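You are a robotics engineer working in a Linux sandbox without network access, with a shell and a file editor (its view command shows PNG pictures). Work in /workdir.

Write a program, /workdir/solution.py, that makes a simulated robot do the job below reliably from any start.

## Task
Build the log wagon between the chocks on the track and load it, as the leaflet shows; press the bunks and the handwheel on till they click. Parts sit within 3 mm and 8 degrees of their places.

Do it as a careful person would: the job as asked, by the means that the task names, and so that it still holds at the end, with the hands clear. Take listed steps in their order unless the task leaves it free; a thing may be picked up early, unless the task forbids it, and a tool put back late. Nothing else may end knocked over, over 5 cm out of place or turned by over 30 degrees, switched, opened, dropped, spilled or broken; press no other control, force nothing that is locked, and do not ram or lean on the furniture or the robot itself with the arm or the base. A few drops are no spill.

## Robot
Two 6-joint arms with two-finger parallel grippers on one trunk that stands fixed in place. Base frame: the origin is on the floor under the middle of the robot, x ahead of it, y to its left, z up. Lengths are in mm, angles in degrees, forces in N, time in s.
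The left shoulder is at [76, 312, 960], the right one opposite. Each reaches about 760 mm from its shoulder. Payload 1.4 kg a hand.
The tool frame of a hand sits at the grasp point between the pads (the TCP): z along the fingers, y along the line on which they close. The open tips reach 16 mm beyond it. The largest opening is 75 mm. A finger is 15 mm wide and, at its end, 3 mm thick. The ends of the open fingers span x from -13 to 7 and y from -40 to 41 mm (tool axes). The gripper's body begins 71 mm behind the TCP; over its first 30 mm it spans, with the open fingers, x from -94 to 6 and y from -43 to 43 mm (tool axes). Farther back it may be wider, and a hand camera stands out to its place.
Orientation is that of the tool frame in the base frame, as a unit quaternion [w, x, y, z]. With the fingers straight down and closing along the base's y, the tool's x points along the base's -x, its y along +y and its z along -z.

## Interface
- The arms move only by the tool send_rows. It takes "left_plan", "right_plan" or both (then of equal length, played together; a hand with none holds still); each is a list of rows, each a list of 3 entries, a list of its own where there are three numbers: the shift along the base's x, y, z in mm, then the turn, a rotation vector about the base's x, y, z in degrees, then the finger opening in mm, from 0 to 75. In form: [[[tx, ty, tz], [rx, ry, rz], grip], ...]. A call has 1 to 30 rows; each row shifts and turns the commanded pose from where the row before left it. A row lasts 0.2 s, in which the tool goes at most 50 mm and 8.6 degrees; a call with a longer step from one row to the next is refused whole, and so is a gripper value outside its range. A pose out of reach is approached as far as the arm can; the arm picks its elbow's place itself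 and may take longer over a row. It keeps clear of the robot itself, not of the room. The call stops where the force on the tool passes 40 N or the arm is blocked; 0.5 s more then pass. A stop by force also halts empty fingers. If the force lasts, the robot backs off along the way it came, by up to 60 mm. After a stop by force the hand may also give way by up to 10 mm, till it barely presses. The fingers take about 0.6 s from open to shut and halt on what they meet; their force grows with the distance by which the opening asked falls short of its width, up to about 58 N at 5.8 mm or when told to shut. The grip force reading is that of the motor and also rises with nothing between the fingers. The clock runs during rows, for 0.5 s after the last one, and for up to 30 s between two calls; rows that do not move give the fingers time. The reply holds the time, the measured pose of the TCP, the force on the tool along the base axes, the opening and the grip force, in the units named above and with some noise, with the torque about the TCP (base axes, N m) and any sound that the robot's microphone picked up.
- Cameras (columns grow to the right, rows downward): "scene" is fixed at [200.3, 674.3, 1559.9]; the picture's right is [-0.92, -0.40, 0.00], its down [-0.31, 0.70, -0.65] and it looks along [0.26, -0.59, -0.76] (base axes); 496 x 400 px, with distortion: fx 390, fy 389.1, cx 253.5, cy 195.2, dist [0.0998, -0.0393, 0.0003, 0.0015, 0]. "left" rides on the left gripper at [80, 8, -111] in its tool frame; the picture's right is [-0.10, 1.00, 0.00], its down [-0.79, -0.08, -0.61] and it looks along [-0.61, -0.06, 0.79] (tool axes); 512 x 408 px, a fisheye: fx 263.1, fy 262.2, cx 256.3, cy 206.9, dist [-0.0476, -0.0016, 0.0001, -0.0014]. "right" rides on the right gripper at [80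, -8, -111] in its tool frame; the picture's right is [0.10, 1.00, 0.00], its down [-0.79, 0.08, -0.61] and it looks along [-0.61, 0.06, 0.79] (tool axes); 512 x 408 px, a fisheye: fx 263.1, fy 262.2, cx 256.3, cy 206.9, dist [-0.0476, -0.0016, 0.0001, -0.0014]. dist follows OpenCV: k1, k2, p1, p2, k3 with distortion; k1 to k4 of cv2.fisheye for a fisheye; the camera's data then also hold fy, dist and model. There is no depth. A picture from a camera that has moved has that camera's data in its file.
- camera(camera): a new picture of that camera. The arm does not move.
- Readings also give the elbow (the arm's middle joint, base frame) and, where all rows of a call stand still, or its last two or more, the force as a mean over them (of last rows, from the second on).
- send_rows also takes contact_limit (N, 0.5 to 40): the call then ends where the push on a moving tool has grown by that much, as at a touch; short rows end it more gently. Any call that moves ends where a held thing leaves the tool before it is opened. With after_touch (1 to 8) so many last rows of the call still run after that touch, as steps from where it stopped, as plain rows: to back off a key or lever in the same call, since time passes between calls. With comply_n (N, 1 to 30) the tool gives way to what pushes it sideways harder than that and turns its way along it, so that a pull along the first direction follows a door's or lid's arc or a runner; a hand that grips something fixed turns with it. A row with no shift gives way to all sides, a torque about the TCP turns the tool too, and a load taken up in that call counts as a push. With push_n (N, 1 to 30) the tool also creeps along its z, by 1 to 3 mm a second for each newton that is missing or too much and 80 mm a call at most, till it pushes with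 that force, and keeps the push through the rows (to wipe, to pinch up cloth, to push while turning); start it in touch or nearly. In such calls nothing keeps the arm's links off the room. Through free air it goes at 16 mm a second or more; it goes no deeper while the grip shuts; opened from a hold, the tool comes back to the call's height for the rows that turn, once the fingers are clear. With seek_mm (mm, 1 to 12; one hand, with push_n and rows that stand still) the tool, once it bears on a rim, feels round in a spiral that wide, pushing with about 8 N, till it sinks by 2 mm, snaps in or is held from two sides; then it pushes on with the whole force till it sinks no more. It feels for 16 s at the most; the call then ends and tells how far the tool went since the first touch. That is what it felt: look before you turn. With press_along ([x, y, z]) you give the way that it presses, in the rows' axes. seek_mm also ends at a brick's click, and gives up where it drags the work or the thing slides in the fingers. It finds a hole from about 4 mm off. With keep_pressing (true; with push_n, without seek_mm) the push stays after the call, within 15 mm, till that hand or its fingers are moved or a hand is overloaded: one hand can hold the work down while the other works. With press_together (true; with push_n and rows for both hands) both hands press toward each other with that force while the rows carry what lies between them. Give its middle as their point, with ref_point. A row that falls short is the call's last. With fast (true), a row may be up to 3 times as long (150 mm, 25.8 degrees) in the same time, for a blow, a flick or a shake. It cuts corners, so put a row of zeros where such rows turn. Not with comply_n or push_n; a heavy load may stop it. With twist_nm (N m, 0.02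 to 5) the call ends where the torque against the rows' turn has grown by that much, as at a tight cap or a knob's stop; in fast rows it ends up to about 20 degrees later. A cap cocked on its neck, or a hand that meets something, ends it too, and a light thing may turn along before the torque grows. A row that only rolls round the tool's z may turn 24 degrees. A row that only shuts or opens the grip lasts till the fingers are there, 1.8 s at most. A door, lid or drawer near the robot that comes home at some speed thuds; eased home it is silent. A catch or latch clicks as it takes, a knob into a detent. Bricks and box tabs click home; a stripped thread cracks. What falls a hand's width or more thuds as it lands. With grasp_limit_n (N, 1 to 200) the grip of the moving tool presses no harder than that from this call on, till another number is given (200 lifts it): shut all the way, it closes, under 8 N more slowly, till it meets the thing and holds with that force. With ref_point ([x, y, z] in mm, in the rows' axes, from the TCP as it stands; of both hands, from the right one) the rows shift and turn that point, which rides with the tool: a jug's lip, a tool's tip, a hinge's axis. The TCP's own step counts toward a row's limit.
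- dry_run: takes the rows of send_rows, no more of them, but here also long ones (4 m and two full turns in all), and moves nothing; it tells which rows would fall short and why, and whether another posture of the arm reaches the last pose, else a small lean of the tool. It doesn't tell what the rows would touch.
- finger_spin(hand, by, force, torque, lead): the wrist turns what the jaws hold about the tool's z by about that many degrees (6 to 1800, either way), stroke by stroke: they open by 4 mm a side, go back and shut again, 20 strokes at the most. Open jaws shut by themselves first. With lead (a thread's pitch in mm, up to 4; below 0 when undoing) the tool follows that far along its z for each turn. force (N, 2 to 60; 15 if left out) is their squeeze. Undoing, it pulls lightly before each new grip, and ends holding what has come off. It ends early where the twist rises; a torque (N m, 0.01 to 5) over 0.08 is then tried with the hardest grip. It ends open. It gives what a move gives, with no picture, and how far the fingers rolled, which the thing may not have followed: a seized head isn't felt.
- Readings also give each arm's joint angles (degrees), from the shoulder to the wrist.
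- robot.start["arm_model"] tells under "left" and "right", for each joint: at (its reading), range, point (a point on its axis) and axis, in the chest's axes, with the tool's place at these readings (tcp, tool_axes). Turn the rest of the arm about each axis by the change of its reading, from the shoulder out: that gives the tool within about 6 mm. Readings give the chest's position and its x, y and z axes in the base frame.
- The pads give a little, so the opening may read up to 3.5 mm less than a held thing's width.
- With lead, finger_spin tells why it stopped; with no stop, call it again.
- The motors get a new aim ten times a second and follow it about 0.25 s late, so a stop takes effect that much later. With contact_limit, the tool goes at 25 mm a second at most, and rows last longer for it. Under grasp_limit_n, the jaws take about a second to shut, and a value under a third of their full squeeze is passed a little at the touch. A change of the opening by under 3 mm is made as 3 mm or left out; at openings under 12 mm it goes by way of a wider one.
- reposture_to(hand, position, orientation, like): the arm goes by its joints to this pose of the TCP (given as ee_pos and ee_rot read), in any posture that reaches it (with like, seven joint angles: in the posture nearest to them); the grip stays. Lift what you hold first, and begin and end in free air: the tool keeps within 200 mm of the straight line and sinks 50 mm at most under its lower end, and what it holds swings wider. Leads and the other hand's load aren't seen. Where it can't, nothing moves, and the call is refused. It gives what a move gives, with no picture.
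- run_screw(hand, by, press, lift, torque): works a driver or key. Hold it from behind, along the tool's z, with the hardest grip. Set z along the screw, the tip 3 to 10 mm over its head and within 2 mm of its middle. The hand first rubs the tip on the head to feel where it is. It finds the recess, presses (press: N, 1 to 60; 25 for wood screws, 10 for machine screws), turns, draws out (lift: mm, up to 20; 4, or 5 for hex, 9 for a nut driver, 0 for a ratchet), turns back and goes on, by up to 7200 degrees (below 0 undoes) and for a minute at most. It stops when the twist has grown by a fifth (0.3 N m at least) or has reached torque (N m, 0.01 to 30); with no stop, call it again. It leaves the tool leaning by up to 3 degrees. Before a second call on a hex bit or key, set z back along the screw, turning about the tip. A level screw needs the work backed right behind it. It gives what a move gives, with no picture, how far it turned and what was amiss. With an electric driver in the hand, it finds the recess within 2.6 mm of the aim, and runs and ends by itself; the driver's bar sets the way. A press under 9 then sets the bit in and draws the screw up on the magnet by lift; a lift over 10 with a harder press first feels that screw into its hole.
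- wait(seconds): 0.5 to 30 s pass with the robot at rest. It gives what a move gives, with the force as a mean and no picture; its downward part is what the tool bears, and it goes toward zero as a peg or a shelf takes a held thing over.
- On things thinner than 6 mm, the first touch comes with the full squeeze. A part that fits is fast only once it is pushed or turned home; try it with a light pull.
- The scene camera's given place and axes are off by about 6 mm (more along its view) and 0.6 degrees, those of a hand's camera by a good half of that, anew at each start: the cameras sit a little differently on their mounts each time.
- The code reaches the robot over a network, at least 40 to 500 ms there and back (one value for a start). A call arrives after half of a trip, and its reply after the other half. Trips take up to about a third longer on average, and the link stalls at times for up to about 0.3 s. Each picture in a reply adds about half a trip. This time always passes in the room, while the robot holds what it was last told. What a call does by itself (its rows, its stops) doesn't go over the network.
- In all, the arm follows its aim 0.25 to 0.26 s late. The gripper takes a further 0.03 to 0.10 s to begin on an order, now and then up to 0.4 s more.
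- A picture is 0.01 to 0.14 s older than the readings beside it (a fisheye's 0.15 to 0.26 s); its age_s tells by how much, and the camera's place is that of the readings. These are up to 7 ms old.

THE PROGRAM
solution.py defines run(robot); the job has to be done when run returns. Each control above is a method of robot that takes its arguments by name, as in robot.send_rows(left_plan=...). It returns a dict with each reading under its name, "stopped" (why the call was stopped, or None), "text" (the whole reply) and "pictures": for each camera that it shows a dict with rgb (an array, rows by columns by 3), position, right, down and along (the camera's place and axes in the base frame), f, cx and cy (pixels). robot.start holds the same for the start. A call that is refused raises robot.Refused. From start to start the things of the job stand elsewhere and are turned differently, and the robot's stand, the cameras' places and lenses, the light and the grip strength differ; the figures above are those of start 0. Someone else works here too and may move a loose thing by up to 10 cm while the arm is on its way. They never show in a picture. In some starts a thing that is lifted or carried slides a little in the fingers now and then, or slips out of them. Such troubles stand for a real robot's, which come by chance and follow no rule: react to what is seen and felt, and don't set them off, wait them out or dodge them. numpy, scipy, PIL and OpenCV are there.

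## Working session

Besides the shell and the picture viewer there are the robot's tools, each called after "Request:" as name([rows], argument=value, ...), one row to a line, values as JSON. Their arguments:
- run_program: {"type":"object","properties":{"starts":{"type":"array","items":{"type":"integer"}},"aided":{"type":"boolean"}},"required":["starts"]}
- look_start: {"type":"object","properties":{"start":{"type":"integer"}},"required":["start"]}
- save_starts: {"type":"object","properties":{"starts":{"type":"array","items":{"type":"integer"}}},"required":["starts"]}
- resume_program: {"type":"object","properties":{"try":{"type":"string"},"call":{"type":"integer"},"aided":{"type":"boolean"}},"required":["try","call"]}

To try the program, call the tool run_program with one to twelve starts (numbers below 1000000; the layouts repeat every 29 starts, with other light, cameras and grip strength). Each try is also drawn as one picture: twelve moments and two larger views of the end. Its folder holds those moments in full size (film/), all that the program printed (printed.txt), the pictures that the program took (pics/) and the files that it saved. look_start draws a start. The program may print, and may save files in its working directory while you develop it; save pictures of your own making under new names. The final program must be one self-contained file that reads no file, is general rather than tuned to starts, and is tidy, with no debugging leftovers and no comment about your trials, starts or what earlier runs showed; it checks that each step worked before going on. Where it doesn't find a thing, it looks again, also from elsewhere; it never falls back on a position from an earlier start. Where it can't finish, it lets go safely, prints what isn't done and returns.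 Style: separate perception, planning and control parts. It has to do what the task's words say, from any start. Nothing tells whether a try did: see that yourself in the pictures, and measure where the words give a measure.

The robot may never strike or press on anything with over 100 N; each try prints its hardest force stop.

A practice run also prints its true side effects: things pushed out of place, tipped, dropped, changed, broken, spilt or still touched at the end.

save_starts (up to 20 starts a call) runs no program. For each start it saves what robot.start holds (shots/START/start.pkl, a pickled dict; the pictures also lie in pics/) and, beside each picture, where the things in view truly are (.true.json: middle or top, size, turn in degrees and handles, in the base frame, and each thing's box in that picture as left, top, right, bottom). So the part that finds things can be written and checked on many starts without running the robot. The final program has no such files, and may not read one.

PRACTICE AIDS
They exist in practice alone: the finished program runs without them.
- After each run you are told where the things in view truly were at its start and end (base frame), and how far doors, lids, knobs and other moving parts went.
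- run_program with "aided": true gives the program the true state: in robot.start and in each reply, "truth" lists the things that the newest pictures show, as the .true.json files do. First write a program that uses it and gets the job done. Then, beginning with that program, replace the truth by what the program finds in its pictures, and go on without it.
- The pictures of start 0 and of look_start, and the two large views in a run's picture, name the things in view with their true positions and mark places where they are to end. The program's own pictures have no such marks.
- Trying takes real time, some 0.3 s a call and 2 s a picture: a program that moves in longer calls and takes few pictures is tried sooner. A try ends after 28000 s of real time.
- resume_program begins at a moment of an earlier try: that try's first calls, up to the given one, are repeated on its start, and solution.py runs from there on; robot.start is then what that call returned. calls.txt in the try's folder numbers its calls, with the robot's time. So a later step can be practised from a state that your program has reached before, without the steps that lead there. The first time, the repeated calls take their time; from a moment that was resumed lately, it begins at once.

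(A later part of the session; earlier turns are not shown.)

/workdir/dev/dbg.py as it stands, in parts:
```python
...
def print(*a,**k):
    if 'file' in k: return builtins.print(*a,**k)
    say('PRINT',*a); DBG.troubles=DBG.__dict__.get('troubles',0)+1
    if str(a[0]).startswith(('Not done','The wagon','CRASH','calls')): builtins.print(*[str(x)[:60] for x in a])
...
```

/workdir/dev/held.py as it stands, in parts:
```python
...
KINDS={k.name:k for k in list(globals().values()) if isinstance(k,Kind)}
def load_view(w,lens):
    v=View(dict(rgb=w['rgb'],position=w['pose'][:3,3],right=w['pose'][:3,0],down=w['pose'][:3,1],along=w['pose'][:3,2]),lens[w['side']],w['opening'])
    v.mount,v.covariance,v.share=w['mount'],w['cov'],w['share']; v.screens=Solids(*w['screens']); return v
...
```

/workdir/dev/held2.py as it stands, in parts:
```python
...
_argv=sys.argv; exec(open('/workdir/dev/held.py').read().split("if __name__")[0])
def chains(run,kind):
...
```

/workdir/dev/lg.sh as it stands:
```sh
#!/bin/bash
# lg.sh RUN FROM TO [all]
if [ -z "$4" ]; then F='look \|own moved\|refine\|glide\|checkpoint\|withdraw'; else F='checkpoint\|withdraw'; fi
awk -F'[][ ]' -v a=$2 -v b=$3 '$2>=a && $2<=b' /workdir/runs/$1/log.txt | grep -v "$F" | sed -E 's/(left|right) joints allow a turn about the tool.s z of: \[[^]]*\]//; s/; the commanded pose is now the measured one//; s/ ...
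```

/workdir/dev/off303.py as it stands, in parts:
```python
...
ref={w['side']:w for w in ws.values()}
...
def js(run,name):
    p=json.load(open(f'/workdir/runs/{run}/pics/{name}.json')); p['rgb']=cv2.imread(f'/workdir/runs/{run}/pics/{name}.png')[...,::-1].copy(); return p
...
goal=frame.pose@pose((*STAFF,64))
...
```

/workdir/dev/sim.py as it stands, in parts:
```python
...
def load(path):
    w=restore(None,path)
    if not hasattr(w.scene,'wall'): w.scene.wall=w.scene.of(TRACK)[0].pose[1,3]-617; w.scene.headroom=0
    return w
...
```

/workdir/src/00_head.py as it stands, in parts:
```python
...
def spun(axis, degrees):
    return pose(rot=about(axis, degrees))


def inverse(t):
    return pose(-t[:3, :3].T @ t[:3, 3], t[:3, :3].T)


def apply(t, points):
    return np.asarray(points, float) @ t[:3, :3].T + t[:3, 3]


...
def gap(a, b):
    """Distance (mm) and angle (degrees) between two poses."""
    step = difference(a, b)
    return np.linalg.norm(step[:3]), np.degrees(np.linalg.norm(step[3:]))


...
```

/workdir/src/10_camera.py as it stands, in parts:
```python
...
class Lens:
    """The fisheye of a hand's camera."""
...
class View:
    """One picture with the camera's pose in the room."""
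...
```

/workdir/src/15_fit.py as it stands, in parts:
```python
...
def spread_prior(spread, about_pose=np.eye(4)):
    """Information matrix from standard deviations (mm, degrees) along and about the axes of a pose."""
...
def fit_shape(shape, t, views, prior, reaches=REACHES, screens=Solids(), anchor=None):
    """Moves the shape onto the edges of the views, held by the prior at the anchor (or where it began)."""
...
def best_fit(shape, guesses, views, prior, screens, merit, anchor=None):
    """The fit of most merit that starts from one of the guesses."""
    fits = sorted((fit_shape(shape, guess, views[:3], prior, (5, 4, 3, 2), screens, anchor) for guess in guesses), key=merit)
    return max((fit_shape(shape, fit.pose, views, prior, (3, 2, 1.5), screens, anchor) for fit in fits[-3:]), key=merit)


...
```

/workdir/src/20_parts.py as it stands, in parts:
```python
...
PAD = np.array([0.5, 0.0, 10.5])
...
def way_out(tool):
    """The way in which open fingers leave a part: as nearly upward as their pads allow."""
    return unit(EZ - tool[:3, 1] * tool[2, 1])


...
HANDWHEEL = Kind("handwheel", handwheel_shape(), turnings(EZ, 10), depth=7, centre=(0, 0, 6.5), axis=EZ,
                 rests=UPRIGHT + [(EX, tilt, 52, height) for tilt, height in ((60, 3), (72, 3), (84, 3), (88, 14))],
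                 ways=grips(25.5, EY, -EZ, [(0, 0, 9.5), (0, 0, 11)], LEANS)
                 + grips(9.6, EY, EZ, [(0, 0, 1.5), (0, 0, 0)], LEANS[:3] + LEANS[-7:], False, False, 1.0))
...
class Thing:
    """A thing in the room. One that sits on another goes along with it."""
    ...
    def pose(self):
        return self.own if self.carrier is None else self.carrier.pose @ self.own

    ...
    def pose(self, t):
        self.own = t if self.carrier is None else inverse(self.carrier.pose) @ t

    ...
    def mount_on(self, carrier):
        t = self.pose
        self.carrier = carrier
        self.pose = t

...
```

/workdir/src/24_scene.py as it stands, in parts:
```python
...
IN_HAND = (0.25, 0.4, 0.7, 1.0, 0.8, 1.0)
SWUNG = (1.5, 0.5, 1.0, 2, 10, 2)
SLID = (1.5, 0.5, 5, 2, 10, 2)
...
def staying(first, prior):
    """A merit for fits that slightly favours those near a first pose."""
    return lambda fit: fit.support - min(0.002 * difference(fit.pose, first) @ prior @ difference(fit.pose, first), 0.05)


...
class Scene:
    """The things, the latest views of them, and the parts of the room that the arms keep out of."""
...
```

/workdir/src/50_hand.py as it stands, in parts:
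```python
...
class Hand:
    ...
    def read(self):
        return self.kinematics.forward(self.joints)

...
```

```bash
cd /workdir; grep -n "def " src/24_scene.py; sed -n '/def follow_held/,/^    def [a-z_]*(self/p' src/24_scene.py; cat dev/off303b.py
```

```text
18:def staying(first, prior):
23:def clearly_better(fit, other):
31:    def __init__(self):
36:    def room(self):
40:    def table(self):
45:    def walls(self):
50:    def of(self, *kinds):
53:    def solids(self, *but):
57:    def riders(self, part):
61:    def screens(self, thing):
64:    def shows(self, thing, views):
68:    def rack_hole(self, thing):
73:    def bare_mat(self, xs, ys):
79:    def map_wall(self):
84:    def map_mat(self):
90:    def taken(self, part):
94:    def free_spots(self, part, count=7):
100:    def pick_square(self, view):
102:        def merit(step):
108:    def adjust(self, priors, views):
116:    def follow(self, thing, views, spread, expected=()):
133:    def take_along(self, place):
141:    def roll_along(self, place):
149:    def follow_held(self, thing, views):
    def follow_held(self, thing, views):
        """As follow. A thing is taken to have moved no farther in the fingers than the views clearly show."""
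        tool, first, screens = thing.carrier.tool, thing.pose, self.screens(thing)
        closing, up, pad = tool[:3, 1], way_out(tool), pose(apply(tool, PAD))
        grip = pose(pad[:3, 3] - first[:3, 3], np.array([np.cross(closing, up), closing, up]).T)
        firm, swinging, sliding = (spread_prior(spread, grip) for spread in (IN_HAND, SWUNG, SLID))
        kept = fit_shape(thing.kind.shape, first, views, firm, screens=screens)
        if kept.support > 0.8:
            return kept, firm
        swings = [pad @ spun(closing, angle) @ inverse(pad) @ first for angle in (0, -5, 5, -12, 12, -25, 25)]
        swung = best_fit(thing.kind.shape, swings, views, swinging, screens, staying(first, swinging), first)
        guesses = [swung.pose, *(shifted(t, -drop * up) for t in swings for drop in (4, 9))]
        guesses += [shifted(first, grip[:3, :3] @ step) for step in ((-3, 0, 0), (3, 0, 0), (0, 0, 3), (0, 0, 7))]
        slid = best_fit(thing.kind.shape, guesses, views, sliding, screens, staying(first, sliding), first)
        if clearly_better(slid, kept) and clearly_better(slid, swung):
            return slid, firm
        return swung if clearly_better(swung, kept) else kept, firm
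exec(open('/workdir/dev/off303.py').read().split('if __name__==')[0])
out=pickle.load(open('/tmp/off303.pkl','rb'))
for names,hs in ((('615_right','616_left'),(12,15,18)),(('688_right','689_left'),(0,2,4))):
    views=[]
    for name,p in zip(names,out[names]):
        side=name.split('_')[1]; v=View(js('085_start303',name),lens[side],24 if side=='right' else ref['left']['opening']); v.mount=ref[side]['mount']; v.pose=p; views.append(v)
    pad=apply(views[0].tool,PAD); print(names,'pad in goal axes',apply(inverse(goal),pad),'closing',goal[:3,:3].T@views[0].tool[:3,1],'z',goal[:3,:3].T@views[0].tool[:3,2])
    for h in hs:
      for dx in (-2,0,2):
        th=Thing(HANDWHEEL,goal@pose((dx,0 if h<8 else -1.5,h))); th.mount_on(views[0]); sc=Scene(); sc.things=things+[th]
        kept=fit_shape(HANDWHEEL.shape,th.pose,views,spread_prior(IN_HAND),screens=sc.screens(th))
        f,_=sc.follow_held(th,views); e=inverse(goal)@f.pose; k=inverse(goal)@kept.pose
        print(h,dx,'kept %.2f'%kept.support,k[:3,3],np.degrees(k[:2,2]),'-> %.2f'%f.support,e[:3,3],np.degrees(e[:2,2]))
```

```bash
cd /workdir; cat src/24_scene.py | sed -n 1,135p; cat src/15_fit.py
```

```text
# ======================================================================================================
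# Perception: what is known of the room
# ======================================================================================================

FIXED = (0.15, 0.15, 0.15, 0.05, 0.05, 0.05)
RESTING = (3, 3, 0.7, 1.5, 1.5, 6)
SEATED = (1.0, 1.0, 0.5, 0.5, 0.5, 1.0)
GRASPED = (0.8, 0.8, 0.4, 1.5, 1.0, 3)
IN_HAND = (0.25, 0.4, 0.7, 1.0, 0.8, 1.0)
SWUNG = (1.5, 0.5, 1.0, 2, 10, 2)
SLID = (1.5, 0.5, 5, 2, 10, 2)
LET_GO = (2.5, 2.5, 2, 4, 4, 5)
LAID = (2.0, 2.5, 0.4, 0.4, 0.4, 1.5)
PUSHED = (5, 5, 0.7, 1.5, 1.5, 14)
NEAREST_X = 245.0


def staying(first, prior):
    """A merit for fits that slightly favours those near a first pose."""
    return lambda fit: fit.support - min(0.002 * difference(fit.pose, first) @ prior @ difference(fit.pose, first), 0.05)


def clearly_better(fit, other):
    """Whether a fit is clearly the better of two. Lines that it takes out of sight count against it."""
    return fit.support * min(fit.lines / other.lines, 1) > other.support + 0.07


class Scene:
    """The things, the latest views of them, and the parts of the room that the arms keep out of."""

    def __init__(self):
        self.things, self.views, self.origin = [], collections.deque(maxlen=16), None
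        self.mat, self.headroom, self.wall = np.zeros((0, 3)), 108.0, -440.0

    @property
    def room(self):
        return self.table + self.walls

    @property
    def table(self):
        """The table, with headroom above it while there are things on it that have not been found."""
        return box((150, 1500), (-1200, 1200), (600, MAT_Z + self.headroom))

    @property
    def walls(self):
        """The wall to the right, and all that may hold a leaflet not yet found."""
        wall = box((-500, 1500), (-1500, self.wall), (0, 1800))
        return wall if self.of(LEAFLET) else wall + box((570, 1500), (-300, 330), (600, 1050))

    def of(self, *kinds):
        return [thing for thing in self.things if thing.kind in kinds]

    def solids(self, *but):
        """The solids of all things but these and what rides on them."""
        return union(thing.solids for thing in self.things if not any(thing.rides_on(other) for other in but))

    def riders(self, part):
        """The solids of what rides on a part."""
        return union(thing.solids for thing in self.things if thing is not part and thing.rides_on(part))

    def screens(self, thing):
        return union(other.solids for other in self.things if other is not thing).near(thing.centre, 240)

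    def shows(self, thing, views):
        """Whether one of the views shows a fair part of a thing."""
        return any(len(visible_lines(thing.kind.shape, thing.pose, view, self.screens(thing))[0]) > 15 for view in views)

    def rack_hole(self, thing):
        """The place in the frame board's rack in which a thing stands, or None."""
        holes = (hole for board in self.of(FRAME_BOARD) for hole in rack_places(board) if thing.kind is hole.kind)
        return next((hole for hole in holes if np.linalg.norm(hole.miss(thing)[0]) < 8 and hole.miss(thing)[1] < 10), None)

    def bare_mat(self, xs, ys):
        """A grid of spots about the track's middle, and which of them the views show as bare mat."""
        x, y = self.of(TRACK)[0].pose[:2, 3]
        grid = np.stack(np.meshgrid(x + xs, y + ys, [MAT_Z]), -1)[:, :, 0]
        return grid, evidence(list(self.views), grid.reshape(-1, 3), "mat")[0].reshape(grid.shape[:2]) > 0.3

    def map_wall(self):
        """The wall stands just beyond where the mat is last seen."""
        grid, bare = self.bare_mat(np.arange(-220, 200, 10), np.arange(-900, -300, 5))
        self.wall = grid[bare.mean(1) > 0.15, 0, 1].min(initial=self.wall + 12) - 12

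    def map_mat(self):
        """Notes the spots before the track round which the views show bare mat, but for those too near the trunk."""
        grid, bare = self.bare_mat(np.arange(-300, -50, 10), np.arange(-220, 221, 10))
        margins = ndimage.distance_transform_edt(np.pad(ndimage.binary_closing(bare), 1))[1:-1, 1:-1]
        self.mat = grid[(margins >= 4) & (grid[..., 0] > NEAREST_X)]

    def taken(self, part):
        """Where no bit of a part may be set down: among the other things, and near the table's edge."""
        return self.solids(part) + box((0, self.mat[:, 0].min(initial=1500) - 44), both_ways(1200), (600, 1000))

    def free_spots(self, part, count=7):
        """Some spots of bare mat, well apart from all things but this one."""
        room = self.solids(part).distance(self.mat)
        spots = self.mat[room > min(0.6 * room.max(initial=0), 0.5 * part.kind.radius + 35)]
        return [spots.mean(0)[:2], *thinned(spots, count - 1)[:, :2]] if len(spots) else []

    def pick_square(self, view):
        """Moves a view by whole squares of the mat's grid, which all look alike, to where it fits the track."""
        def merit(step):
            fits = (fit_shape(TRACK.shape, shifted(track.pose, -step), [view], spread_prior(RESTING)) for track in self.of(TRACK))
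            return sum(fit.support + 0.3 * paint_score(TRACK, fit.pose, [view]) for fit in fits) - 0.04 * step.any()

        view.pose = shifted(view.pose, max(GRID * np.array(list(itertools.product((0, -1, 1), (0, -1, 1), [0]))), key=merit))

    def adjust(self, priors, views):
        """Fits the things and the views together, with the help of the landmarks that the views show."""
        landmarks = [thing for thing in self.of(*LANDMARKS)
                     if min(thing.solids.distance(np.array([view.pose[:3, 3] for view in views]))) < 260]
        priors = {thing: spread_prior(FIXED) for thing in landmarks} | priors
        if priors:
            adjust(priors, views, {thing: self.screens(thing) for thing in priors})

    def follow(self, thing, views, spread, expected=()):
        """The best fit of a thing near where it was, and the prior that holds it there.

        Where it may be expected, it is taken to be unless that fits worse."""
        if spread is IN_HAND:
            return self.follow_held(thing, views)
        prior, screens, first = spread_prior(spread), self.screens(thing), thing.pose
        loose = np.array(spread) * [1, 1, 1, *[np.pi / 180] * 3] * (np.array(spread) >= [2, 2, 2, 4, 4, 4])
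        guesses = [first, *slides(thing.kind, first, (0.1, 0.2, 0.35) if thing.kind is LOG and loose.any() else ())]
        guesses += [nudged(first, size * step) for step in np.diag(loose) if step.any() for size in (-2.5, -1, 1, 2.5)]
        fit = best_fit(thing.kind.shape, guesses, views, prior, screens, staying(first, prior), first)
        if len(expected) and (loose.any() or fit.support < 0.75):
            other = best_fit(thing.kind.shape, expected, views, spread_prior(SEATED), screens, lambda fit: fit.support)
            if other.support > fit.support - 0.08 * loose.any():
                return other, spread_prior(SEATED)
        return fit, prior

    def take_along(self, place):
        """Moves the landmark under a place along with the part that has left it, if the views bear that out."""
        landmark, part, kept = place.below.part, place.part, place.part.pose
# ======================================================================================================
# Perception: fitting shapes to the edges in pictures
# ======================================================================================================

REACHES = (5, 4, 3, 2, 1.5, 1.5)


def sample(image, pixels):
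    """The image's values at an array of pixels that has two dimensions."""
    pixels = pixels.astype(np.float32)
    return cv2.remap(image, pixels[..., 0], pixels[..., 1], cv2.INTER_LINEAR, borderMode=cv2.BORDER_REPLICATE)


def in_picture(view, points, tangents):
    """Pixels and unit normals of lines in the picture, and which of them the picture shows."""
    pixels = view.project(points)
    normals = unit(view.project(points + 0.5 * tangents) - pixels)[:, ::-1] * [-1, 1]
    return pixels, normals, view.shows(pixels)


def nearest_edges(view, pixels, normals, reach):
    """How far along each normal the likeliest edge lies (px), and how clear it is (0 to 1)."""
    offsets = np.arange(-reach - 1, reach + 1.01, 0.5)
    line = pixels[:, None] + offsets[:, None] * normals[:, None]
    side = normals[:, None, ::-1] * [-1, 1]
    profile = sum(sample(view.tone, line + k * side) for k in (-1, 0, 1)) / 3
    slope = np.linalg.norm(profile[:, 2:] - profile[:, :-2], axis=2)
    strength = slope / (0.03 * profile[:, 1:-1].mean(2) + view.noise)
    offsets, middle = offsets[2:-2], slope[:, 1:-1]
    peak = (middle >= slope[:, :-2]) & (middle > slope[:, 2:])
    merit = peak * np.sqrt(strength[:, 1:-1]) * np.exp(-(offsets / reach) ** 2)
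    best, rows = merit.argmax(1), np.arange(len(pixels))
    a, b, c = slope[rows, best], slope[rows, best + 1], slope[rows, best + 2]
    fine = 0.25 * (a - c) / np.minimum(a - 2 * b + c, -1e-6)
    clear = np.clip((strength[rows, best + 1] - 0.7) / 1.8, 0, 1) * (merit[rows, best] > 0)
    return offsets[best] + np.clip(fine, -0.3, 0.3), clear


def pixel_jacobian(view, points, pixels, normals, pivot):
    """How far lines move along their normals (px) when their points are nudged about the pivot."""
    moved = view.project(points[:, None] + 0.1 * np.eye(3)) - pixels[:, None]
    gradient = (moved * normals[:, None]).sum(2) / 0.1
    return np.c_[gradient, np.cross(points - pivot, gradient)]


def visible_lines(shape, t, view, screens=Solids()):
    """The lines of a shape at pose t that the view shows: points, pixels and normals."""
    eye = view.pose[:3, 3]
    points, tangents = shape.outline(apply(inverse(t), eye))
    points, tangents = apply(t, points), tangents @ t[:3, :3].T
    pixels, normals, shown = in_picture(view, points, tangents)
    if not isinstance(shape, Fingers):
        shown &= ~view.fingers_hide(points)
        shown[shown] = ~(view.screens + screens).hides(points[shown], eye, skin=-0.4)
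    return points[shown], pixels[shown], normals[shown]


def spread_prior(spread, about_pose=np.eye(4)):
    """Information matrix from standard deviations (mm, degrees) along and about the axes of a pose."""
    weights = 1 / (np.array(spread, float) * [1, 1, 1, *[np.pi / 180] * 3]) ** 2
    lever = np.eye(6)
    lever[:3, 3:] = np.cross(about_pose[:3, 3], np.eye(3))
    local = np.kron(np.eye(2), about_pose[:3, :3].T) @ lever
    return local.T @ np.diag(weights) @ local


class Fit:
    """A fitted pose, with how many of the shape's lines show and the share of them that the pictures bear out."""

    def __init__(self, t, share=0.0, lines=1):
        self.pose, self.support, self.merit, self.lines = t, share, share, lines


def edge_terms(shape, t, view, reach, screens):
    """For each visible line: how it moves with the shape, how far off its edge lies, and how clear that is."""
    points, pixels, normals = visible_lines(shape, t, view, screens)
    if not len(points):
        return np.zeros((0, 6)), np.zeros(0), np.zeros(0)
    jac = pixel_jacobian(view, points, pixels, normals, t[:3, 3])
    if not isinstance(shape, Fingers) and np.ptp(shape.hull, axis=0).max() < 160:
        # The size of a small thing in a picture is too unsure to tell how far it is.
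        sight = unit(points.mean(0) - view.pose[:3, 3])
        jac -= np.outer(jac[:, :3] @ sight, np.r_[sight, np.cross(points.mean(0) - t[:3, 3], sight)])
    return jac, *nearest_edges(view, pixels, normals, reach)


def support(jac, offset, clear, step):
    return (clear * np.exp(-((offset - jac @ step) / 0.8) ** 2)).sum() / (len(offset) + 5)


def robust_step(jac, offset, clear, reach, prior, pull):
    """The step that brings the lines onto their edges, the information gained, and the lines' support."""
    step = np.zeros(len(prior))
    for width in (reach, 0.5 * reach, 0.3 * reach):
        weight = clear / (1 + ((offset - jac @ step) / width) ** 2) ** 2
        information = jac.T @ (jac * weight[:, None])
        step = np.linalg.solve(information + prior, jac.T @ (weight * offset) + pull)
    return step, information, support(jac, offset, clear, step)


def fit_shape(shape, t, views, prior, reaches=REACHES, screens=Solids(), anchor=None):
    """Moves the shape onto the edges of the views, held by the prior at the anchor (or where it began)."""
    anchor, share = t if anchor is None else anchor, 0.0
    for reach in reaches:
        jac, offset, clear = map(np.concatenate, zip(*(edge_terms(shape, t, view, reach, screens) for view in views)))
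        if len(offset) < 8:
            return Fit(t)
        step, _, share = robust_step(jac, offset, clear, reach, prior, prior @ difference(anchor, t))
        t = nudged(t, step)
    return Fit(t, share, len(offset))


def best_fit(shape, guesses, views, prior, screens, merit, anchor=None):
    """The fit of most merit that starts from one of the guesses."""
    fits = sorted((fit_shape(shape, guess, views[:3], prior, (5, 4, 3, 2), screens, anchor) for guess in guesses), key=merit)
    return max((fit_shape(shape, fit.pose, views, prior, (3, 2, 1.5), screens, anchor) for fit in fits[-3:]), key=merit)


def adjust(priors, views, screens):
    """Moves things and cameras together until the things' lines lie on the pictures' edges.

    priors tells for each thing how firmly it is held to its place on its carrier, which may be a view or
    another of the things. The views get their new poses and covariances."""
    nodes = [*views, *priors]
    part = {node: slice(6 * k, 6 * k + 6) for k, node in enumerate(nodes)}
    prior = linalg.block_diag(*(np.linalg.inv(view.covariance) for view in views), *priors.values())
    anchors = {view: view.pose for view in views} | {thing: thing.own for thing in priors}

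    def motion(node, point):
        """How the unknowns move what rides with a node, as a nudge about a point."""
        matrix = np.zeros((6, len(prior)))
        while node is not None:
            if node in part:
                matrix[:, part[node]] = np.eye(6)
                matrix[:3, part[node]][:, 3:] = np.cross(point - node.pose[:3, 3], np.eye(3))
            node = getattr(node, "carrier", None)
        return matrix

    for reach in REACHES:
        terms = []
        for thing, view in itertools.product(priors, views):
            t = thing.pose
            jac, offset, clear = edge_terms(thing.kind.shape, t, view, reach, screens[thing])
            terms.append((jac @ (motion(thing, t[:3, 3]) - motion(view, t[:3, 3])), offset, clear))
        pull = np.concatenate([difference(node.pose @ inverse(getattr(node, "own", node.pose)) @ anchors[node], node.pose)
                               for node in nodes])
        step, information, _ = robust_step(*map(np.concatenate, zip(*terms)), reach, prior, prior @ pull)
        for node in nodes:
            node.pose = nudged(node.pose, step[part[node]])
    covariance = np.linalg.inv(information + prior)
    for view in views:
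        own = np.linalg.inv(view.covariance)
        view.covariance = combined(own, np.linalg.inv(covariance[part[view], part[view]]) - own)
```

```bash
cd /workdir; cat dev/off303.py; time python dev/off303b.py 2>&1 | cut -c1-200; cat dev/held2.py; cat dev/held3.py; nproc
```

```text
import json,pickle,sys
exec(open('/workdir/dev/held.py').read().split("if __name__")[0])
d='/workdir/runs/086_start303'; lens={s:Lens(p) for s,p in pickle.load(open(d+'/lens.pkl','rb')).items() if s!='scene'}
ws={n:pickle.load(open(d+'/w/%03d.pkl'%n,'rb')) for n in (618,619)}
ref={w['side']:w for w in ws.values()}
things=[Thing(KINDS[a],b) for a,b,c in ref['right']['things'] if a!='handwheel']; scene=Scene(); scene.things=things; frame=scene.of(FRAME)[0]
def js(run,name):
    p=json.load(open(f'/workdir/runs/{run}/pics/{name}.json')); p['rgb']=cv2.imread(f'/workdir/runs/{run}/pics/{name}.png')[...,::-1].copy(); return p
def placed(name,opening):
    side=name.split('_')[1]; v=View(js('085_start303',name),lens[side],opening); v.mount=ref[side]['mount']; best=None
    register(v,v.pose,np.diag(np.r_[[15]*3,np.radians([4]*3)]**2),None); p0=v.pose
    for dx,dy in itertools.product(range(-40,41,5),range(-40,41,5)):
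        v.pose=shifted(p0,np.array([dx,dy,0],float)); f=fit_shape(FRAME.shape,frame.pose,[v],spread_prior((5,5,1,0.5,0.5,1)),(6,4,3,1.5),scene.screens(frame))
        if best is None or f.support>best[0]: best=(f.support,frame.pose@inverse(f.pose)@v.pose)
    v.pose=best[1]; print(name,'grid %.2f'%v.share,'frame support %.2f'%best[0],v.pose[:3,3],v.pose[:3,2]); return v
goal=frame.pose@pose((*STAFF,64))
if __name__=='__main__':
  out={}
  for names in (('688_right','689_left'),('615_right','616_left'),('612_right','613_left')):
    views=[placed(names[0],24),placed(names[1],ref['left']['opening'])]; res=[]; out[names]=[v.pose for v in views]
    for dy,dz,a in itertools.product((-8,-4,0,4,8),(0,5,10,15,20,25),(-20,0,20)):
        f=fit_shape(HANDWHEEL.shape,shifted(goal@spun(EY,a),np.array([0,dy,dz],float)),views,spread_prior((3,3,3,8,8,8)))
        e=inverse(goal)@f.pose; res.append((round(f.support,2),*np.round(e[:3,3],0),*np.round(np.degrees(e[:2,2]),0),*[round(fit_shape(HANDWHEEL.shape,f.pose,[v],spread_prior(FIXED),(1.5,)).support,2) for v in views]))
    for r in sorted(set(res),reverse=True)[:5]: print(*r)
  pickle.dump(out,open('/tmp/off303.pkl','wb'))
('615_right', '616_left') pad in goal axes [-1.8 -1.2 23.7] closing [-0.2  1.   0. ] z [-0.8 -0.1 -0.6]
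12 -2 kept 0.46 [-1.4 -1.1 13.3] [0.7 0.8] -> 0.43 [-1.7 -0.9 12.7] [-0.3 -0.1]
12 0 kept 0.44 [-0.3 -1.2 13.7] [0.  0.7] -> 0.44 [-0.2 -1.1 13.6] [0.1 0.2]
12 2 kept 0.34 [ 2.1 -1.5 12.8] [ 0.3 -0.1] -> 0.66 [-2.  -1.6 15.5] [11.6  2.4]
15 -2 kept 0.49 [-1.2 -1.2 14.2] [1.4 0.8] -> 0.67 [-2.1 -1.6 15.5] [11.4  2.6]
15 0 kept 0.46 [-0.3 -1.2 14.9] [0.1 0.6] -> 0.67 [-2.  -1.6 15.5] [11.3  2.6]
15 2 kept 0.39 [ 1.1 -1.1 14.9] [-1.5  0.7] -> 0.66 [-2.  -1.6 15.4] [11.   2.7]
18 -2 kept 0.34 [-1.9 -1.5 17.9] [-0.1  0.1] -> 0.69 [-5.3 -2.1 16.3] [27.4  5.6]
18 0 kept 0.40 [ 0.7 -1.3 18. ] [1.  0.3] -> 0.37 [ 0.3 -1.3 17.5] [0.6 0.1]
18 2 kept 0.37 [ 1.6 -1.3 18.9] [-0.3  0.5] -> 0.66 [-2.  -1.6 15.5] [10.9  2.8]
('688_right', '689_left') pad in goal axes [-1.  -0.3 10.4] closing [-0.2  1.   0. ] z [-0.8 -0.1 -0.6]
0 -2 kept 0.42 [-1.4  0.  -1. ] [1.2 0.2] -> 0.68 [-5.7 -0.9  1.7] [29.   3.7]
0 0 kept 0.41 [-0.3  0.1 -0.1] [-0.2  0.3] -> 0.40 [-0.3  0.1  0. ] [0.  0.2]
0 2 kept 0.44 [ 1.1 -0.2  2.3] [-0.7 -0.4] -> 0.67 [-2.9 -0.4  0.8] [16.2  0.8]
2 -2 kept 0.35 [-2.1  0.   3. ] [ 0.1 -0. ] -> 0.72 [-5.2 -0.8  1.9] [27.1  3. ]
2 0 kept 0.47 [ 0.6 -0.2  2.5] [ 0.9 -0.4] -> 0.45 [ 0.5 -0.3  2.5] [ 0.3 -0.1]
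2 2 kept 0.45 [ 1.2 -0.2  2.8] [-0.6 -0.4] -> 0.43 [ 1.4 -0.3  3.2] [-0.4  0. ]
4 -2 kept 0.36 [-2.  -0.   3.6] [ 0.3 -0. ] -> 0.37 [-1.9 -0.1  3.7] [ 0.2 -0.1]
4 0 kept 0.45 [ 0.8 -0.2  3.1] [ 0.9 -0.4] -> 0.43 [ 0.5 -0.3  2.9] [ 0.5 -0.2]
4 2 kept 0.42 [ 2.1 -0.1  5.7] [-0.4 -0.3] -> 0.67 [-2.9 -0.4  0.9] [16.3  0.9]
import sys,glob,pickle
_argv=sys.argv; exec(open('/workdir/dev/held.py').read().split("if __name__")[0])
def chains(run,kind):
    d='/workdir/runs/'+run; lens={s:Lens(p) for s,p in pickle.load(open(d+'/lens.pkl','rb')).items() if s!='scene'}
    ns=sorted(int(os.path.basename(f)[:-4]) for f in glob.glob(d+'/w/*.pkl')); k=0; last=None; cur=[]
    while k<len(ns):
        ws=[pickle.load(open(d+'/w/%03d.pkl'%ns[k],'rb'))]; n=ns[k]; k+=1
        if k<len(ns) and ns[k]==n+1:
            w2=pickle.load(open(d+'/w/%03d.pkl'%ns[k],'rb'))
            if w2['side']!=ws[0]['side']: ws.append(w2); k+=1
        held=[j for j,t in enumerate(ws[0]['things']) if t[2] and t[0]==kind]
        if held:
            if not cur:
                j=held[0]; tool=last['pose']@inverse(last['mount']); own0=inverse(tool)@last['things'][j][1]
                if kind=='stake':
                    lw=last0 or last; sc=Scene(); sc.things=[Thing(KINDS[a],b) for a,b,c in lw['things']]; hole=sc.rack_hole(sc.things[j]) if j<len(sc.things) else None
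                    if hole:
                        o=inverse(tool)@STAKE.nearest(hole.over(),sc.things[j].pose); o[1,3]+=(apply(own0,(0,0,46))-apply(o,(0,0,46)))[1]; own0=o
            cur.append((n,ws))
        else:
            if cur and len(cur)>=4 and len(cur)<16: yield own0,cur,lens
            cur=[]; last0=last; last=ws[0]
def guesses_of(thing):
    tool, first = thing.carrier.tool, thing.pose
    closing, up, pad = tool[:3, 1], way_out(tool), pose(apply(tool, PAD))
    grip = pose(pad[:3, 3] - first[:3, 3], np.array([np.cross(closing, up), closing, up]).T)
    swung = [pad @ spun(closing, angle) @ inverse(pad) @ first for angle in (0, -5, 5, -12, 12, -25, 25)]
    guesses = [shifted(t, -drop * up) for t in swung for drop in (0, 4, 9)]
    guesses += [shifted(first, grip[:3, :3] @ step) for step in ((-3, 0, 0), (3, 0, 0), (0, 0, 3), (0, 0, 7))]
    return grip,guesses
def old(self,thing,views): return Scene.follow_held(self,thing,views)
def tiers(EASED,margin=0.07):
  def f(self,thing,views):
    first,screens=thing.pose,self.screens(thing); grip,guesses=guesses_of(thing)
    firm,loose=spread_prior(IN_HAND,grip),spread_prior(SLID,grip)
    kept=fit_shape(thing.kind.shape,first,views,firm,screens=screens)
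    if kept.support>0.8: return kept,firm
    eased=fit_shape(thing.kind.shape,first,views,spread_prior(EASED,grip),screens=screens)
    slid=best_fit(thing.kind.shape,guesses,views,loose,screens,staying(first,loose),first)
    better=lambda a,b,m: a.support*min(a.lines/b.lines,1)>b.support+m
    if better(slid,kept,0.07) and better(slid,eased,margin): return slid,firm
    return (eased if better(eased,kept,0.07) else kept),firm
  return f
def old(self,thing,views):
    first,screens=thing.pose,self.screens(thing); grip,guesses=guesses_of(thing)
    firm,loose=spread_prior(IN_HAND,grip),spread_prior(SLID,grip)
    kept=fit_shape(thing.kind.shape,first,views,firm,screens=screens)
    if kept.support>0.8: return kept,firm
    slid=best_fit(thing.kind.shape,guesses,views,loose,screens,staying(first,loose),first)
    return (slid,firm) if slid.support*min(slid.lines/kept.lines,1)>kept.support+0.07 else (kept,firm)
def t3(self,thing,views):
    first,screens=thing.pose,self.screens(thing); grip,guesses=guesses_of(thing)
    firm,loose=spread_prior(IN_HAND,grip),spread_prior(SLID,grip)
    kept=fit_shape(thing.kind.shape,first,views,firm,screens=screens)
    if kept.support>0.8: return kept,firm
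    sw=spread_prior((1.5,0.5,1.0,2,10,2),grip)
    eased=best_fit(thing.kind.shape,guesses[0:21:3],views,sw,screens,staying(first,sw),first)
    slid=best_fit(thing.kind.shape,[g for k,g in enumerate(guesses) if k%3 or k>=21]+[eased.pose],views,loose,screens,staying(first,loose),first)
    if clearly_better(slid,kept) and clearly_better(slid,eased): return slid,firm
    return (eased if clearly_better(eased,kept) else kept),firm
VAR=dict(old=old,t3=Scene.follow_held)
if __name__=='__main__':
  kind=_argv[1]; rng=np.random.default_rng(0); out=[]
  for run in _argv[3:]:
    for own0,cur,lens in chains(run,kind):
        res={}; shifts=[rng.normal(size=3)*0.5 for _ in cur]
        views_all=[[load_view(w,lens) for w in ws] for n,ws in cur]
        for vs,s in zip(views_all,shifts):
            for v in vs[1:]: v.pose=shifted(v.pose,s)
        for name,f in VAR.items():
            own=own0; tr=[]
            for (n,ws),views in zip(cur,views_all):
                scene=Scene(); scene.things=[Thing(KINDS[a],b) for a,b,c in ws[0]['things'] if not c]
                thing=Thing(KINDS[kind],views[0].tool@own); thing.mount_on(views[0]); scene.things.append(thing)
                fit,_=f(scene,thing,views); own=inverse(views[0].tool)@fit.pose
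                tr.append(np.r_[(inverse(own0)@own)[:3,3],fit.support])
            res[name]=np.array(tr)
        out.append((run,[n for n,_ in cur],res))
  pickle.dump(out,open(_argv[2],'wb'))
import pickle,sys,numpy as np
out=sum((pickle.load(open(f,'rb')) for f in sys.argv[1:]),[]); print(len(out))
for name in out[0][2]:
    z=np.array([np.abs(r[2][name][1:,2]).max() for r in out]); xy=np.array([np.hypot(*r[2][name][1:,:2].T).max() for r in out])
    print(name,'max|dz| >2: %d >3: %d >4: %d  rms %.2f | xy>2: %d >3: %d rms %.2f sup %.3f'%((z>2).sum(),(z>3).sum(),(z>4).sum(),np.sqrt((z**2).mean()),(xy>2).sum(),(xy>3).sum(),np.sqrt((xy**2).mean()),np.mean([r[2][name][1:,3].mean() for r in out])))
for run,ns,res in out:
    if max(np.abs(v[:,2]).max() for v in res.values())>3: print(run[-3:],ns[0],' || '.join(k+' '+' '.join('%.0f'%x for x in v[:8,2]) for k,v in res.items()))
2
real	0m11.401s
user	0m11.291s
sys	0m0.088s
```

```bash
cd /workdir; cat > dev/off303c.py <<'E'
exec(open('/workdir/dev/off303.py').read().split('if __name__==')[0])
out=pickle.load(open('/tmp/off303.pkl','rb'))
for names,cases in ((('615_right','616_left'),((12,0),(18,0))),(('688_right','689_left'),((0,0),(2,0),(4,0)))):
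    views=[]
    for name,p in zip(names,out[names]):
        side=name.split('_')[1]; v=View(js('085_start303',name),lens[side],24 if side=='right' else ref['left']['opening']); v.mount=ref[side]['mount']; v.pose=p; views.append(v)
    for h,dx in cases:
        thing=Thing(HANDWHEEL,goal@pose((dx,0 if h<8 else -1.5,h))); thing.mount_on(views[0]); sc=Scene(); sc.things=things+[thing]
        tool, first, screens = thing.carrier.tool, thing.pose, sc.screens(thing)
        closing, up, pad = tool[:3, 1], way_out(tool), pose(apply(tool, PAD))
        grip = pose(pad[:3, 3] - first[:3, 3], np.array([np.cross(closing, up), closing, up]).T)
        firm, swinging, sliding = (spread_prior(spread, grip) for spread in (IN_HAND, SWUNG, SLID))
        kept = fit_shape(thing.kind.shape, first, views, firm, screens=screens)
        print(h,dx,'kept %.2f'%kept.support,kept.lines)
        for angle in (0,12,25):
            g=pad @ spun(closing, angle) @ inverse(pad) @ first
            s=''
            for nm,pr,an in (('anch',swinging,first),('free',swinging,None),('slidfree',sliding,None)):
                f=fit_shape(thing.kind.shape,g,views,pr,(5,4,3,2),screens,an); f=fit_shape(thing.kind.shape,f.pose,views,pr,(3,2,1.5),screens,an); e=inverse(goal)@f.pose
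                s+=' | %s %.2f n%d %s %.0f'%(nm,f.support,f.lines,e[:3,3],np.degrees(e[0,2]))
            print('   ',angle,s)
E
python dev/off303c.py 2>&1 | cut -c1-220
```

```text
12 0 kept 0.44 265
    0  | anch 0.57 n247 [-1.5 -1.3 14.6] 7 | free 0.58 n247 [-1.7 -1.1 14.8] 8 | slidfree 0.60 n245 [-1.7 -1.2 14.9] 8
    12  | anch 0.66 n224 [-3.7 -1.4 13.5] 15 | free 0.65 n195 [-3.5 -1.  13.7] 15 | slidfree 0.66 n224 [-3.8 -1.1 13.6] 16
    25  | anch 0.70 n157 [-5.2 -2.2 14.1] 23 | free 0.73 n158 [-5.8 -2.3 14.1] 26 | slidfree 0.73 n158 [-5.8 -2.3 14.1] 26
18 0 kept 0.37 265
    0  | anch 0.41 n265 [ 0.9 -1.1 18.1] 1 | free 0.41 n265 [ 1.  -0.9 18.1] 1 | slidfree 0.41 n265 [ 0.8 -0.9 18. ] 2
    12  | anch 0.44 n229 [-0.6 -1.5 17.9] 10 | free 0.66 n158 [-4.1 -2.2 16.7] 23 | slidfree 0.66 n158 [-4.3 -2.2 16.6] 23
    25  | anch 0.61 n158 [-3.  -1.9 16.9] 18 | free 0.70 n165 [-5.8 -2.4 16.2] 29 | slidfree 0.70 n171 [-5.6 -2.3 16.2] 28
0 0 kept 0.40 261
    0  | anch 0.67 n227 [-3.  -0.4  0.9] 16 | free 0.68 n227 [-3.1 -0.1  1. ] 17 | slidfree 0.68 n227 [-3.1 -0.1  1. ] 17
    12  | anch 0.67 n227 [-3.  -0.4  0.9] 16 | free 0.69 n228 [-3.1 -0.1  1. ] 17 | slidfree 0.69 n228 [-3.1 -0.1  1. ] 17
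    25  | anch 0.71 n158 [-5.2 -0.9  1.8] 27 | free 0.71 n175 [-5.9 -0.7  1.7] 30 | slidfree 0.71 n174 [-5.9 -0.7  1.7] 30
2 0 kept 0.45 261
    0  | anch 0.48 n253 [-0.3 -0.3  2.1] 6 | free 0.46 n251 [-0.5 -0.1  2.1] 6 | slidfree 0.48 n250 [-0.6 -0.1  2.1] 7
    12  | anch 0.67 n227 [-3.  -0.4  0.9] 17 | free 0.69 n229 [-3.1 -0.1  1. ] 17 | slidfree 0.69 n228 [-3.1 -0.1  1. ] 17
    25  | anch 0.70 n158 [-5.  -0.9  1.9] 27 | free 0.72 n175 [-5.9 -0.7  1.8] 30 | slidfree 0.71 n175 [-5.9 -0.7  1.8] 30
4 0 kept 0.43 261
    0  | anch 0.41 n261 [2.7 0.  5.4] -6 | free 0.42 n261 [3.  0.  5.6] -7 | slidfree 0.42 n262 [ 3.  -0.   5.8] -6
    12  | anch 0.70 n158 [-4.7 -0.8  2.1] 26 | free 0.70 n176 [-5.9 -0.7  1.7] 30 | slidfree 0.71 n174 [-5.9 -0.8  1.7] 30
    25  | anch 0.70 n158 [-4.8 -0.8  2.1] 26 | free 0.72 n175 [-5.9 -0.6  1.8] 30 | slidfree 0.71 n175 [-5.9 -0.7  1.7] 30
```

```bash
cd /workdir; cat > dev/held4.py <<'E'
import sys,glob,pickle
_a=sys.argv; exec(open('/workdir/dev/held2.py').read().split("if __name__")[0]); _argv=_a
def variants(self,thing,views):
    tool, first, screens = thing.carrier.tool, thing.pose, self.screens(thing)
    closing, up, pad = tool[:3, 1], way_out(tool), pose(apply(tool, PAD))
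    grip = pose(pad[:3, 3] - first[:3, 3], np.array([np.cross(closing, up), closing, up]).T)
    firm, swinging, sliding = (spread_prior(spread, grip) for spread in (IN_HAND, SWUNG, SLID))
    kept = fit_shape(thing.kind.shape, first, views, firm, screens=screens)
    if kept.support > 0.8: return kept,None
    swings = [pad @ spun(closing, angle) @ inverse(pad) @ first for angle in (0, -5, 5, -12, 12, -25, 25)]
    swung = best_fit(thing.kind.shape, swings, views, swinging, screens, staying(first, swinging), first)
    return kept,swung
if __name__=='__main__':
  for run in _argv[2:]:
    d='/workdir/runs/'+run; lens={s:Lens(p) for s,p in pickle.load(open(d+'/lens.pkl','rb')).items() if s!='scene'}
    for kind in _argv[1].split(','):
      for own0,cur,lens in chains(run,kind):
        for n,ws in cur:
            views=[load_view(w,lens) for w in ws]
            scene=Scene(); scene.things=[Thing(KINDS[a],b) for a,b,c in ws[0]['things'] if not c]
            t=[b for a,b,c in ws[0]['things'] if c and a==kind][0]
            thing=Thing(KINDS[kind],t); thing.mount_on(views[0]); scene.things.append(thing)
            kept,swung=variants(scene,thing,views)
            if swung is None: print(run[-3:],kind,n,'ok'); continue
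            print(run[-3:],kind,n,'%.2f %d %.2f %d %.0f'%(kept.support,kept.lines,swung.support,swung.lines,gap(swung.pose,kept.pose)[1]),flush=True)
E
(timeout 200 python dev/held4.py handwheel,coupler $(ls runs|grep ^084) > /tmp/h4a.txt 2>&1 &) ; (timeout 200 python dev/held4.py stake,bunk $(ls runs|grep ^084) > /tmp/h4b.txt 2>&1 &); ls runs/086_start302 | head -30; W=170 dev/lg.sh 086_start302 0 2000 | tail -40
```

```text
calls.txt
cp_0058.pkl
cp_0108.pkl
cp_0158.pkl
cp_0208.pkl
cp_0252.pkl
cp_0283.pkl
cp_0332.pkl
cp_0359.pkl
cp_0408.pkl
cp_0459.pkl
cp_0505.pkl
cp_0538.pkl
cp_0586.pkl
cp_0635.pkl
cp_0683.pkl
cp_0737.pkl
cp_0787.pkl
cp_0840.pkl
cp_0956.pkl
cp_0983.pkl
f
film
film.png
lens.pkl
log.txt
o
pics
printed.txt
solution.py
908 review None
915 search [523.31 152.93 819.2 ]
928 search [491.04 99.17 869.88]
942 search [475.13 101.2 844.1 ]
956 search [506.03 99.67 843.97]
956 PLAN BLOCKERS far log [('log', array([491.04, 99.17, 869.88])), ('log', array([506.03, 99.67, 843.97]))]
969 take opening 28.8
969 PATH 3 0.5s
982 let_go [ 0.3 -1.4 -2.1]
983 set_down None
983 PLAN BLOCKERS far log [('log', array([506.03, 99.67, 843.97]))]
983 PRINT far log: no hand has room to put it in
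983 PLAN BLOCKERS far log [('log', array([506.03, 99.67, 843.97]))]
983 PRINT far log: no hand has room to put it in
983 PLAN BLOCKERS far log [('log', array([506.03, 99.67, 843.97]))]
983 PRINT far log: no hand has room to put it in
983 PLAN BLOCKERS far log [('log', array([506.03, 99.67, 843.97]))]
983 PRINT far log: no hand has room to put it in
983 PLAN BLOCKERS far log [('log', array([506.03, 99.67, 843.97]))]
983 PRINT far log: no hand has room to put it in
983 PLAN BLOCKERS far log [('log', array([506.03, 99.67, 843.97]))]
983 PRINT far log: no hand has room to put it in
983 PLAN BLOCKERS far log [('log', array([506.03, 99.67, 843.97]))]
983 PRINT far log: no hand has room to put it in
983 PLAN BLOCKERS far log [('log', array([506.03, 99.67, 843.97]))]
983 PRINT far log: no hand has room to put it in
983 PLAN BLOCKERS far log [('log', array([506.03, 99.67, 843.97]))]
983 PRINT far log: no hand has room to put it in
983 PLAN BLOCKERS far log [('log', array([506.03, 99.67, 843.97]))]
983 PRINT far log: no hand has room to put it in
983 PLAN BLOCKERS far log [('log', array([506.03, 99.67, 843.97]))]
983 PRINT far log: no hand has room to put it in
983 PLAN BLOCKERS far log [('log', array([506.03, 99.67, 843.97]))]
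983 PRINT far log: no hand has room to put it in
983 PLAN BLOCKERS far log [('log', array([506.03, 99.67, 843.97]))]
983 PRINT far log: no hand has room to put it in
983 PLAN BLOCKERS far log [('log', array([506.03, 99.67, 843.97]))]
983 PRINT far log: no hand has room to put it in
984 PRINT Not done: far log, top log
984 PRINT calls 984 cpu 283
```

```bash
cd /workdir; cat dev/dbg.py | head -90
```

```text
# ---- development harness ----
import pickle, time, os, re, traceback
np.set_printoptions(precision=2, suppress=True, linewidth=200)
cv2.setNumThreads(1)
class DBG:
    n=0; f=None; truth={}; t0=time.process_time(); shot=0; robot=None
def say(*a):
    if DBG.f is None: DBG.f=open('log.txt','w')
    print('[%d %.0fs]'%(DBG.n,time.process_time()-DBG.t0),*a,file=DBG.f,flush=True)
_call=Link.call
def call(self,name,**a):
    DBG.n+=1
    r=_call(self,name,**a)
    if r.get('truth'): DBG.last_truth=r['truth']
    for t in r.get('truth',[]): DBG.truth[(t['name'],tuple(t['centre']))]=t
    txt=r['text']; extra=[l for l in txt.split('\n') if not re.match(r'(time_s|left_|right_|chest|$)',l)]
    if name!='camera' and (r.get('stopped') or len(extra)>DBG.__dict__.get('quiet',1)): say('   >>',name,{k:v for k,v in a.items() if 'plan' not in k},r.get('stopped'),' / '.join(extra)[:400])
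    return r
Link.call=call
def dd(a,b):
    d=difference(a,b); d[3:]=np.degrees(d[3:]); return d
def overlay(v,things,scene,centre,name,half=80,sc=3):
    u=np.round(v.project(centre)).astype(int); u=np.clip(u,half-20,[511-half+20,407-half+20])
    im=cv2.warpAffine(v.rgb[:,:,::-1],np.array([[-sc,0,sc*(u[0]+half)],[0,-sc,sc*(u[1]+half)]],float),(2*half*sc,2*half*sc),flags=cv2.INTER_CUBIC)
    im=(255*(im/255.)**0.7).astype(np.uint8)
    for t,col in zip(things,[(0,0,255),(255,255,0),(0,255,255),(255,0,255)]*3):
        for q in (u+half-visible_lines(t.kind.shape,t.pose,v,scene.screens(t))[1])*sc: cv2.circle(im,tuple(np.round(q*16).astype(int)),14,col,-1,cv2.LINE_AA,4)
    cv2.putText(im,name,(5,18),0,0.55,(0,255,255),2); os.makedirs('o',exist_ok=True); cv2.imwrite('o/'+name+'.jpg',im,[1,88])
_look=Worker.look
def look(self,hands,spreads=None,expected=None):
    before={t:t.pose for t in spreads or {}}; own={t:t.own for t in before}; tools=[h.tool for h in hands]
    missing=_look(self,hands,spreads,expected); views=list(self.scene.views)[-len(hands):]
    for k,(h,v,t) in enumerate(zip(hands,views,tools)):
        name='%03d'%v.n
        say('  look',name,h.side,'share %.2f'%v.share,'innov',dd(h.tool,t),'doubt %.2f'%v.doubt(h.tool[:3,3]))
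        if spreads: overlay(v,list(spreads),self.scene,list(spreads)[0].centre,name)
        if DBG.__dict__.get('keep',True):
            os.makedirs('w',exist_ok=True)
            pickle.dump(dict(truth=v.truth,before=[(t.kind.name,p) for t,p in before.items()],rgb=v.rgb,side=h.side,pose=v.pose,cov=v.covariance,share=v.share,mount=v.mount,opening=v.fingers.opening,screens=(v.screens.poses,v.screens.halves,v.screens.round),things=[(t.kind.name,t.pose,t is h.held) for t in self.scene.things]),open('w/'+name+'.pkl','wb'))
    for t in before:
        each=[edge_terms(t.kind.shape,t.pose,v,1.5,self.scene.screens(t)) for v in views]
        say('     ',t.kind.name,'MISSING' if t in missing else '',' '.join('%.2f/%d'%(support(*e,np.zeros(6)),len(e[1])) for e in each),'own moved',dd(t.own,own[t]),'at',t.pose[:3,3])
    return missing
Worker.look=look
class _P(pickle.Pickler):
    def persistent_id(s,o):
        if isinstance(o,Kind): return ('kind',o.name)
        if isinstance(o,type) and globals().get(o.__name__) is o: return ('class',o.__name__)
        if o is DBG.robot: return ('robot','')
class _U(pickle.Unpickler):
    def persistent_load(s,p):
        if p[0]=='kind': return [k for k in globals().values() if isinstance(k,Kind) and k.name==p[1]][0]
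        return globals()[p[1]] if p[0]=='class' else DBG.robot
def checkpoint(w,name):
    views=w.scene.views; w.scene.views=collections.deque(maxlen=views.maxlen); reading=w.link.reading; w.link.reading={k:v for k,v in reading.items() if k!='pictures'}
    with open('cp_%s.pkl'%name,'wb') as f: _P(f).dump((w,DBG.n,DBG.truth))
    w.scene.views=views; w.link.reading=reading; say('== checkpoint',name,'call',DBG.n)
def restore(robot,path):
    DBG.robot=robot; w,DBG.n,DBG.truth=_U(open(path,'rb')).load(); return w
def save_lens(robot):
    if 'left' in robot.start.get('pictures',{}): pickle.dump(robot.start['pictures'],open('lens.pkl','wb'))

_restore=restore
def restore(robot,path):
    w=_restore(robot,path)
    for h in w.hands:
        h.strain=np.zeros(6)
        if not hasattr(h,'wander'): h.wander=np.zeros(6); h.last_joints=h.motors
    return w
_plan=Job.plan
def plan(self,place,parts):
    t0=time.process_time(); r=_plan(self,place,parts)
    if r is None: say('PLAN',place.name,'NONE','%.1fs'%(time.process_time()-t0)); return r
    part,tr=r; say('PLAN',place.name,part.centre,tr.arm.side,'cost %.1f'%tr.cost,'take',tr.take.tool[:3,2],'%.0f'%tr.take.opening,'put',tr.put.tool[:3,2],'%.0f'%tr.put.opening,'stage',tr.stage and tr.stage.settled[:3,3],'%.1fs'%(time.process_time()-t0)); return r
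Job.plan=plan
def traced(cls,name,show):
    f=getattr(cls,name)
    def g(self,*a,**k):
        r=f(self,*a,**k); say('  ',name,*show(self,r,*a)); return r
    setattr(cls,name,g)
def _miss(f): m=f.place.miss(f.part); return m[0],'%.1f'%m[1]
traced(Fitting,'align',lambda s,r,*a:_miss(s)); traced(Fitting,'lower',lambda s,r,*a:(a[0],*_miss(s),s.hand.force))
traced(Fitting,'run',lambda s,r,*a:('RESULT',s.place.name,*_miss(s)))
traced(Hand,'feel_in',lambda s,r,*a:(s.side,s.force,s.tool[:3,3])); traced(Worker,'rake',lambda s,r,*a:('RAKED',a[1].centre,'r %.0f'%np.linalg.norm((a[1].centre-a[0].arm.base)[:2]))); traced(Worker,'let_go',lambda s,r,*a:(a[0].force,))
traced(Hand,'bear',lambda s,r,*a:(s.side,'%.0f'%a[1],'clicks',s.link.clicks,'F',s.force,'tip',apply(s.tool,a[0]),'strain',s.strain.round(1))); traced(Worker,'take',lambda s,r,*a:('opening',a[0].opening))
Builder=Job
_refine=refine
def refine(kind,t,views,others):
    t0=time.process_time(); f=_refine(kind,t,views,others)
    if f.support>LOOKS[kind].least-0.15: say('     refine',kind.name,apply(f.pose,kind.centre),'s%.2f p%.2f'%(f.support,paint_score(kind,f.pose,views)),'up %.2f'%f.pose[2,2],len(views),'%.1fs'%(time.process_time()-t0))
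```

```bash
cd /workdir; grep -l "PLAN BLOCKERS near log\|PLAN BLOCKERS far log" runs/0[6-8]*/log.txt | tail -20; for f in $(grep -l "PLAN BLOCKERS near log" runs/0[6-8]*/log.txt | tail -6); do echo $f; grep "PLAN.*log\|RESULT.*log\|PRINT" $f | cut -c1-170 | head -12; done
```

```text
runs/065_start76/log.txt
runs/065_start80/log.txt
runs/065_start85/log.txt
runs/066_start76/log.txt
runs/067_start85/log.txt
runs/084_start287/log.txt
runs/086_start302/log.txt
```

```bash
cd /workdir; wc -l /tmp/h4a.txt /tmp/h4b.txt; cat /tmp/h4a.txt /tmp/h4b.txt | awk '$4!="ok"{r=$7/$5; if(r>1)r=1; a=($6*r>$4+0.07); rr=(r<0.8?0.8:r); b=($6*rr>$4+0.07); c=($6>$4+0.15); if(b!=a||(c&&!a)) print $0, a,b,c}' | head -40
```

```text
  8 /tmp/h4a.txt
  8 /tmp/h4b.txt
 16 totalawk: cmd. line:1: (FILENAME=- FNR=1) fatal: division by zero attempted
```

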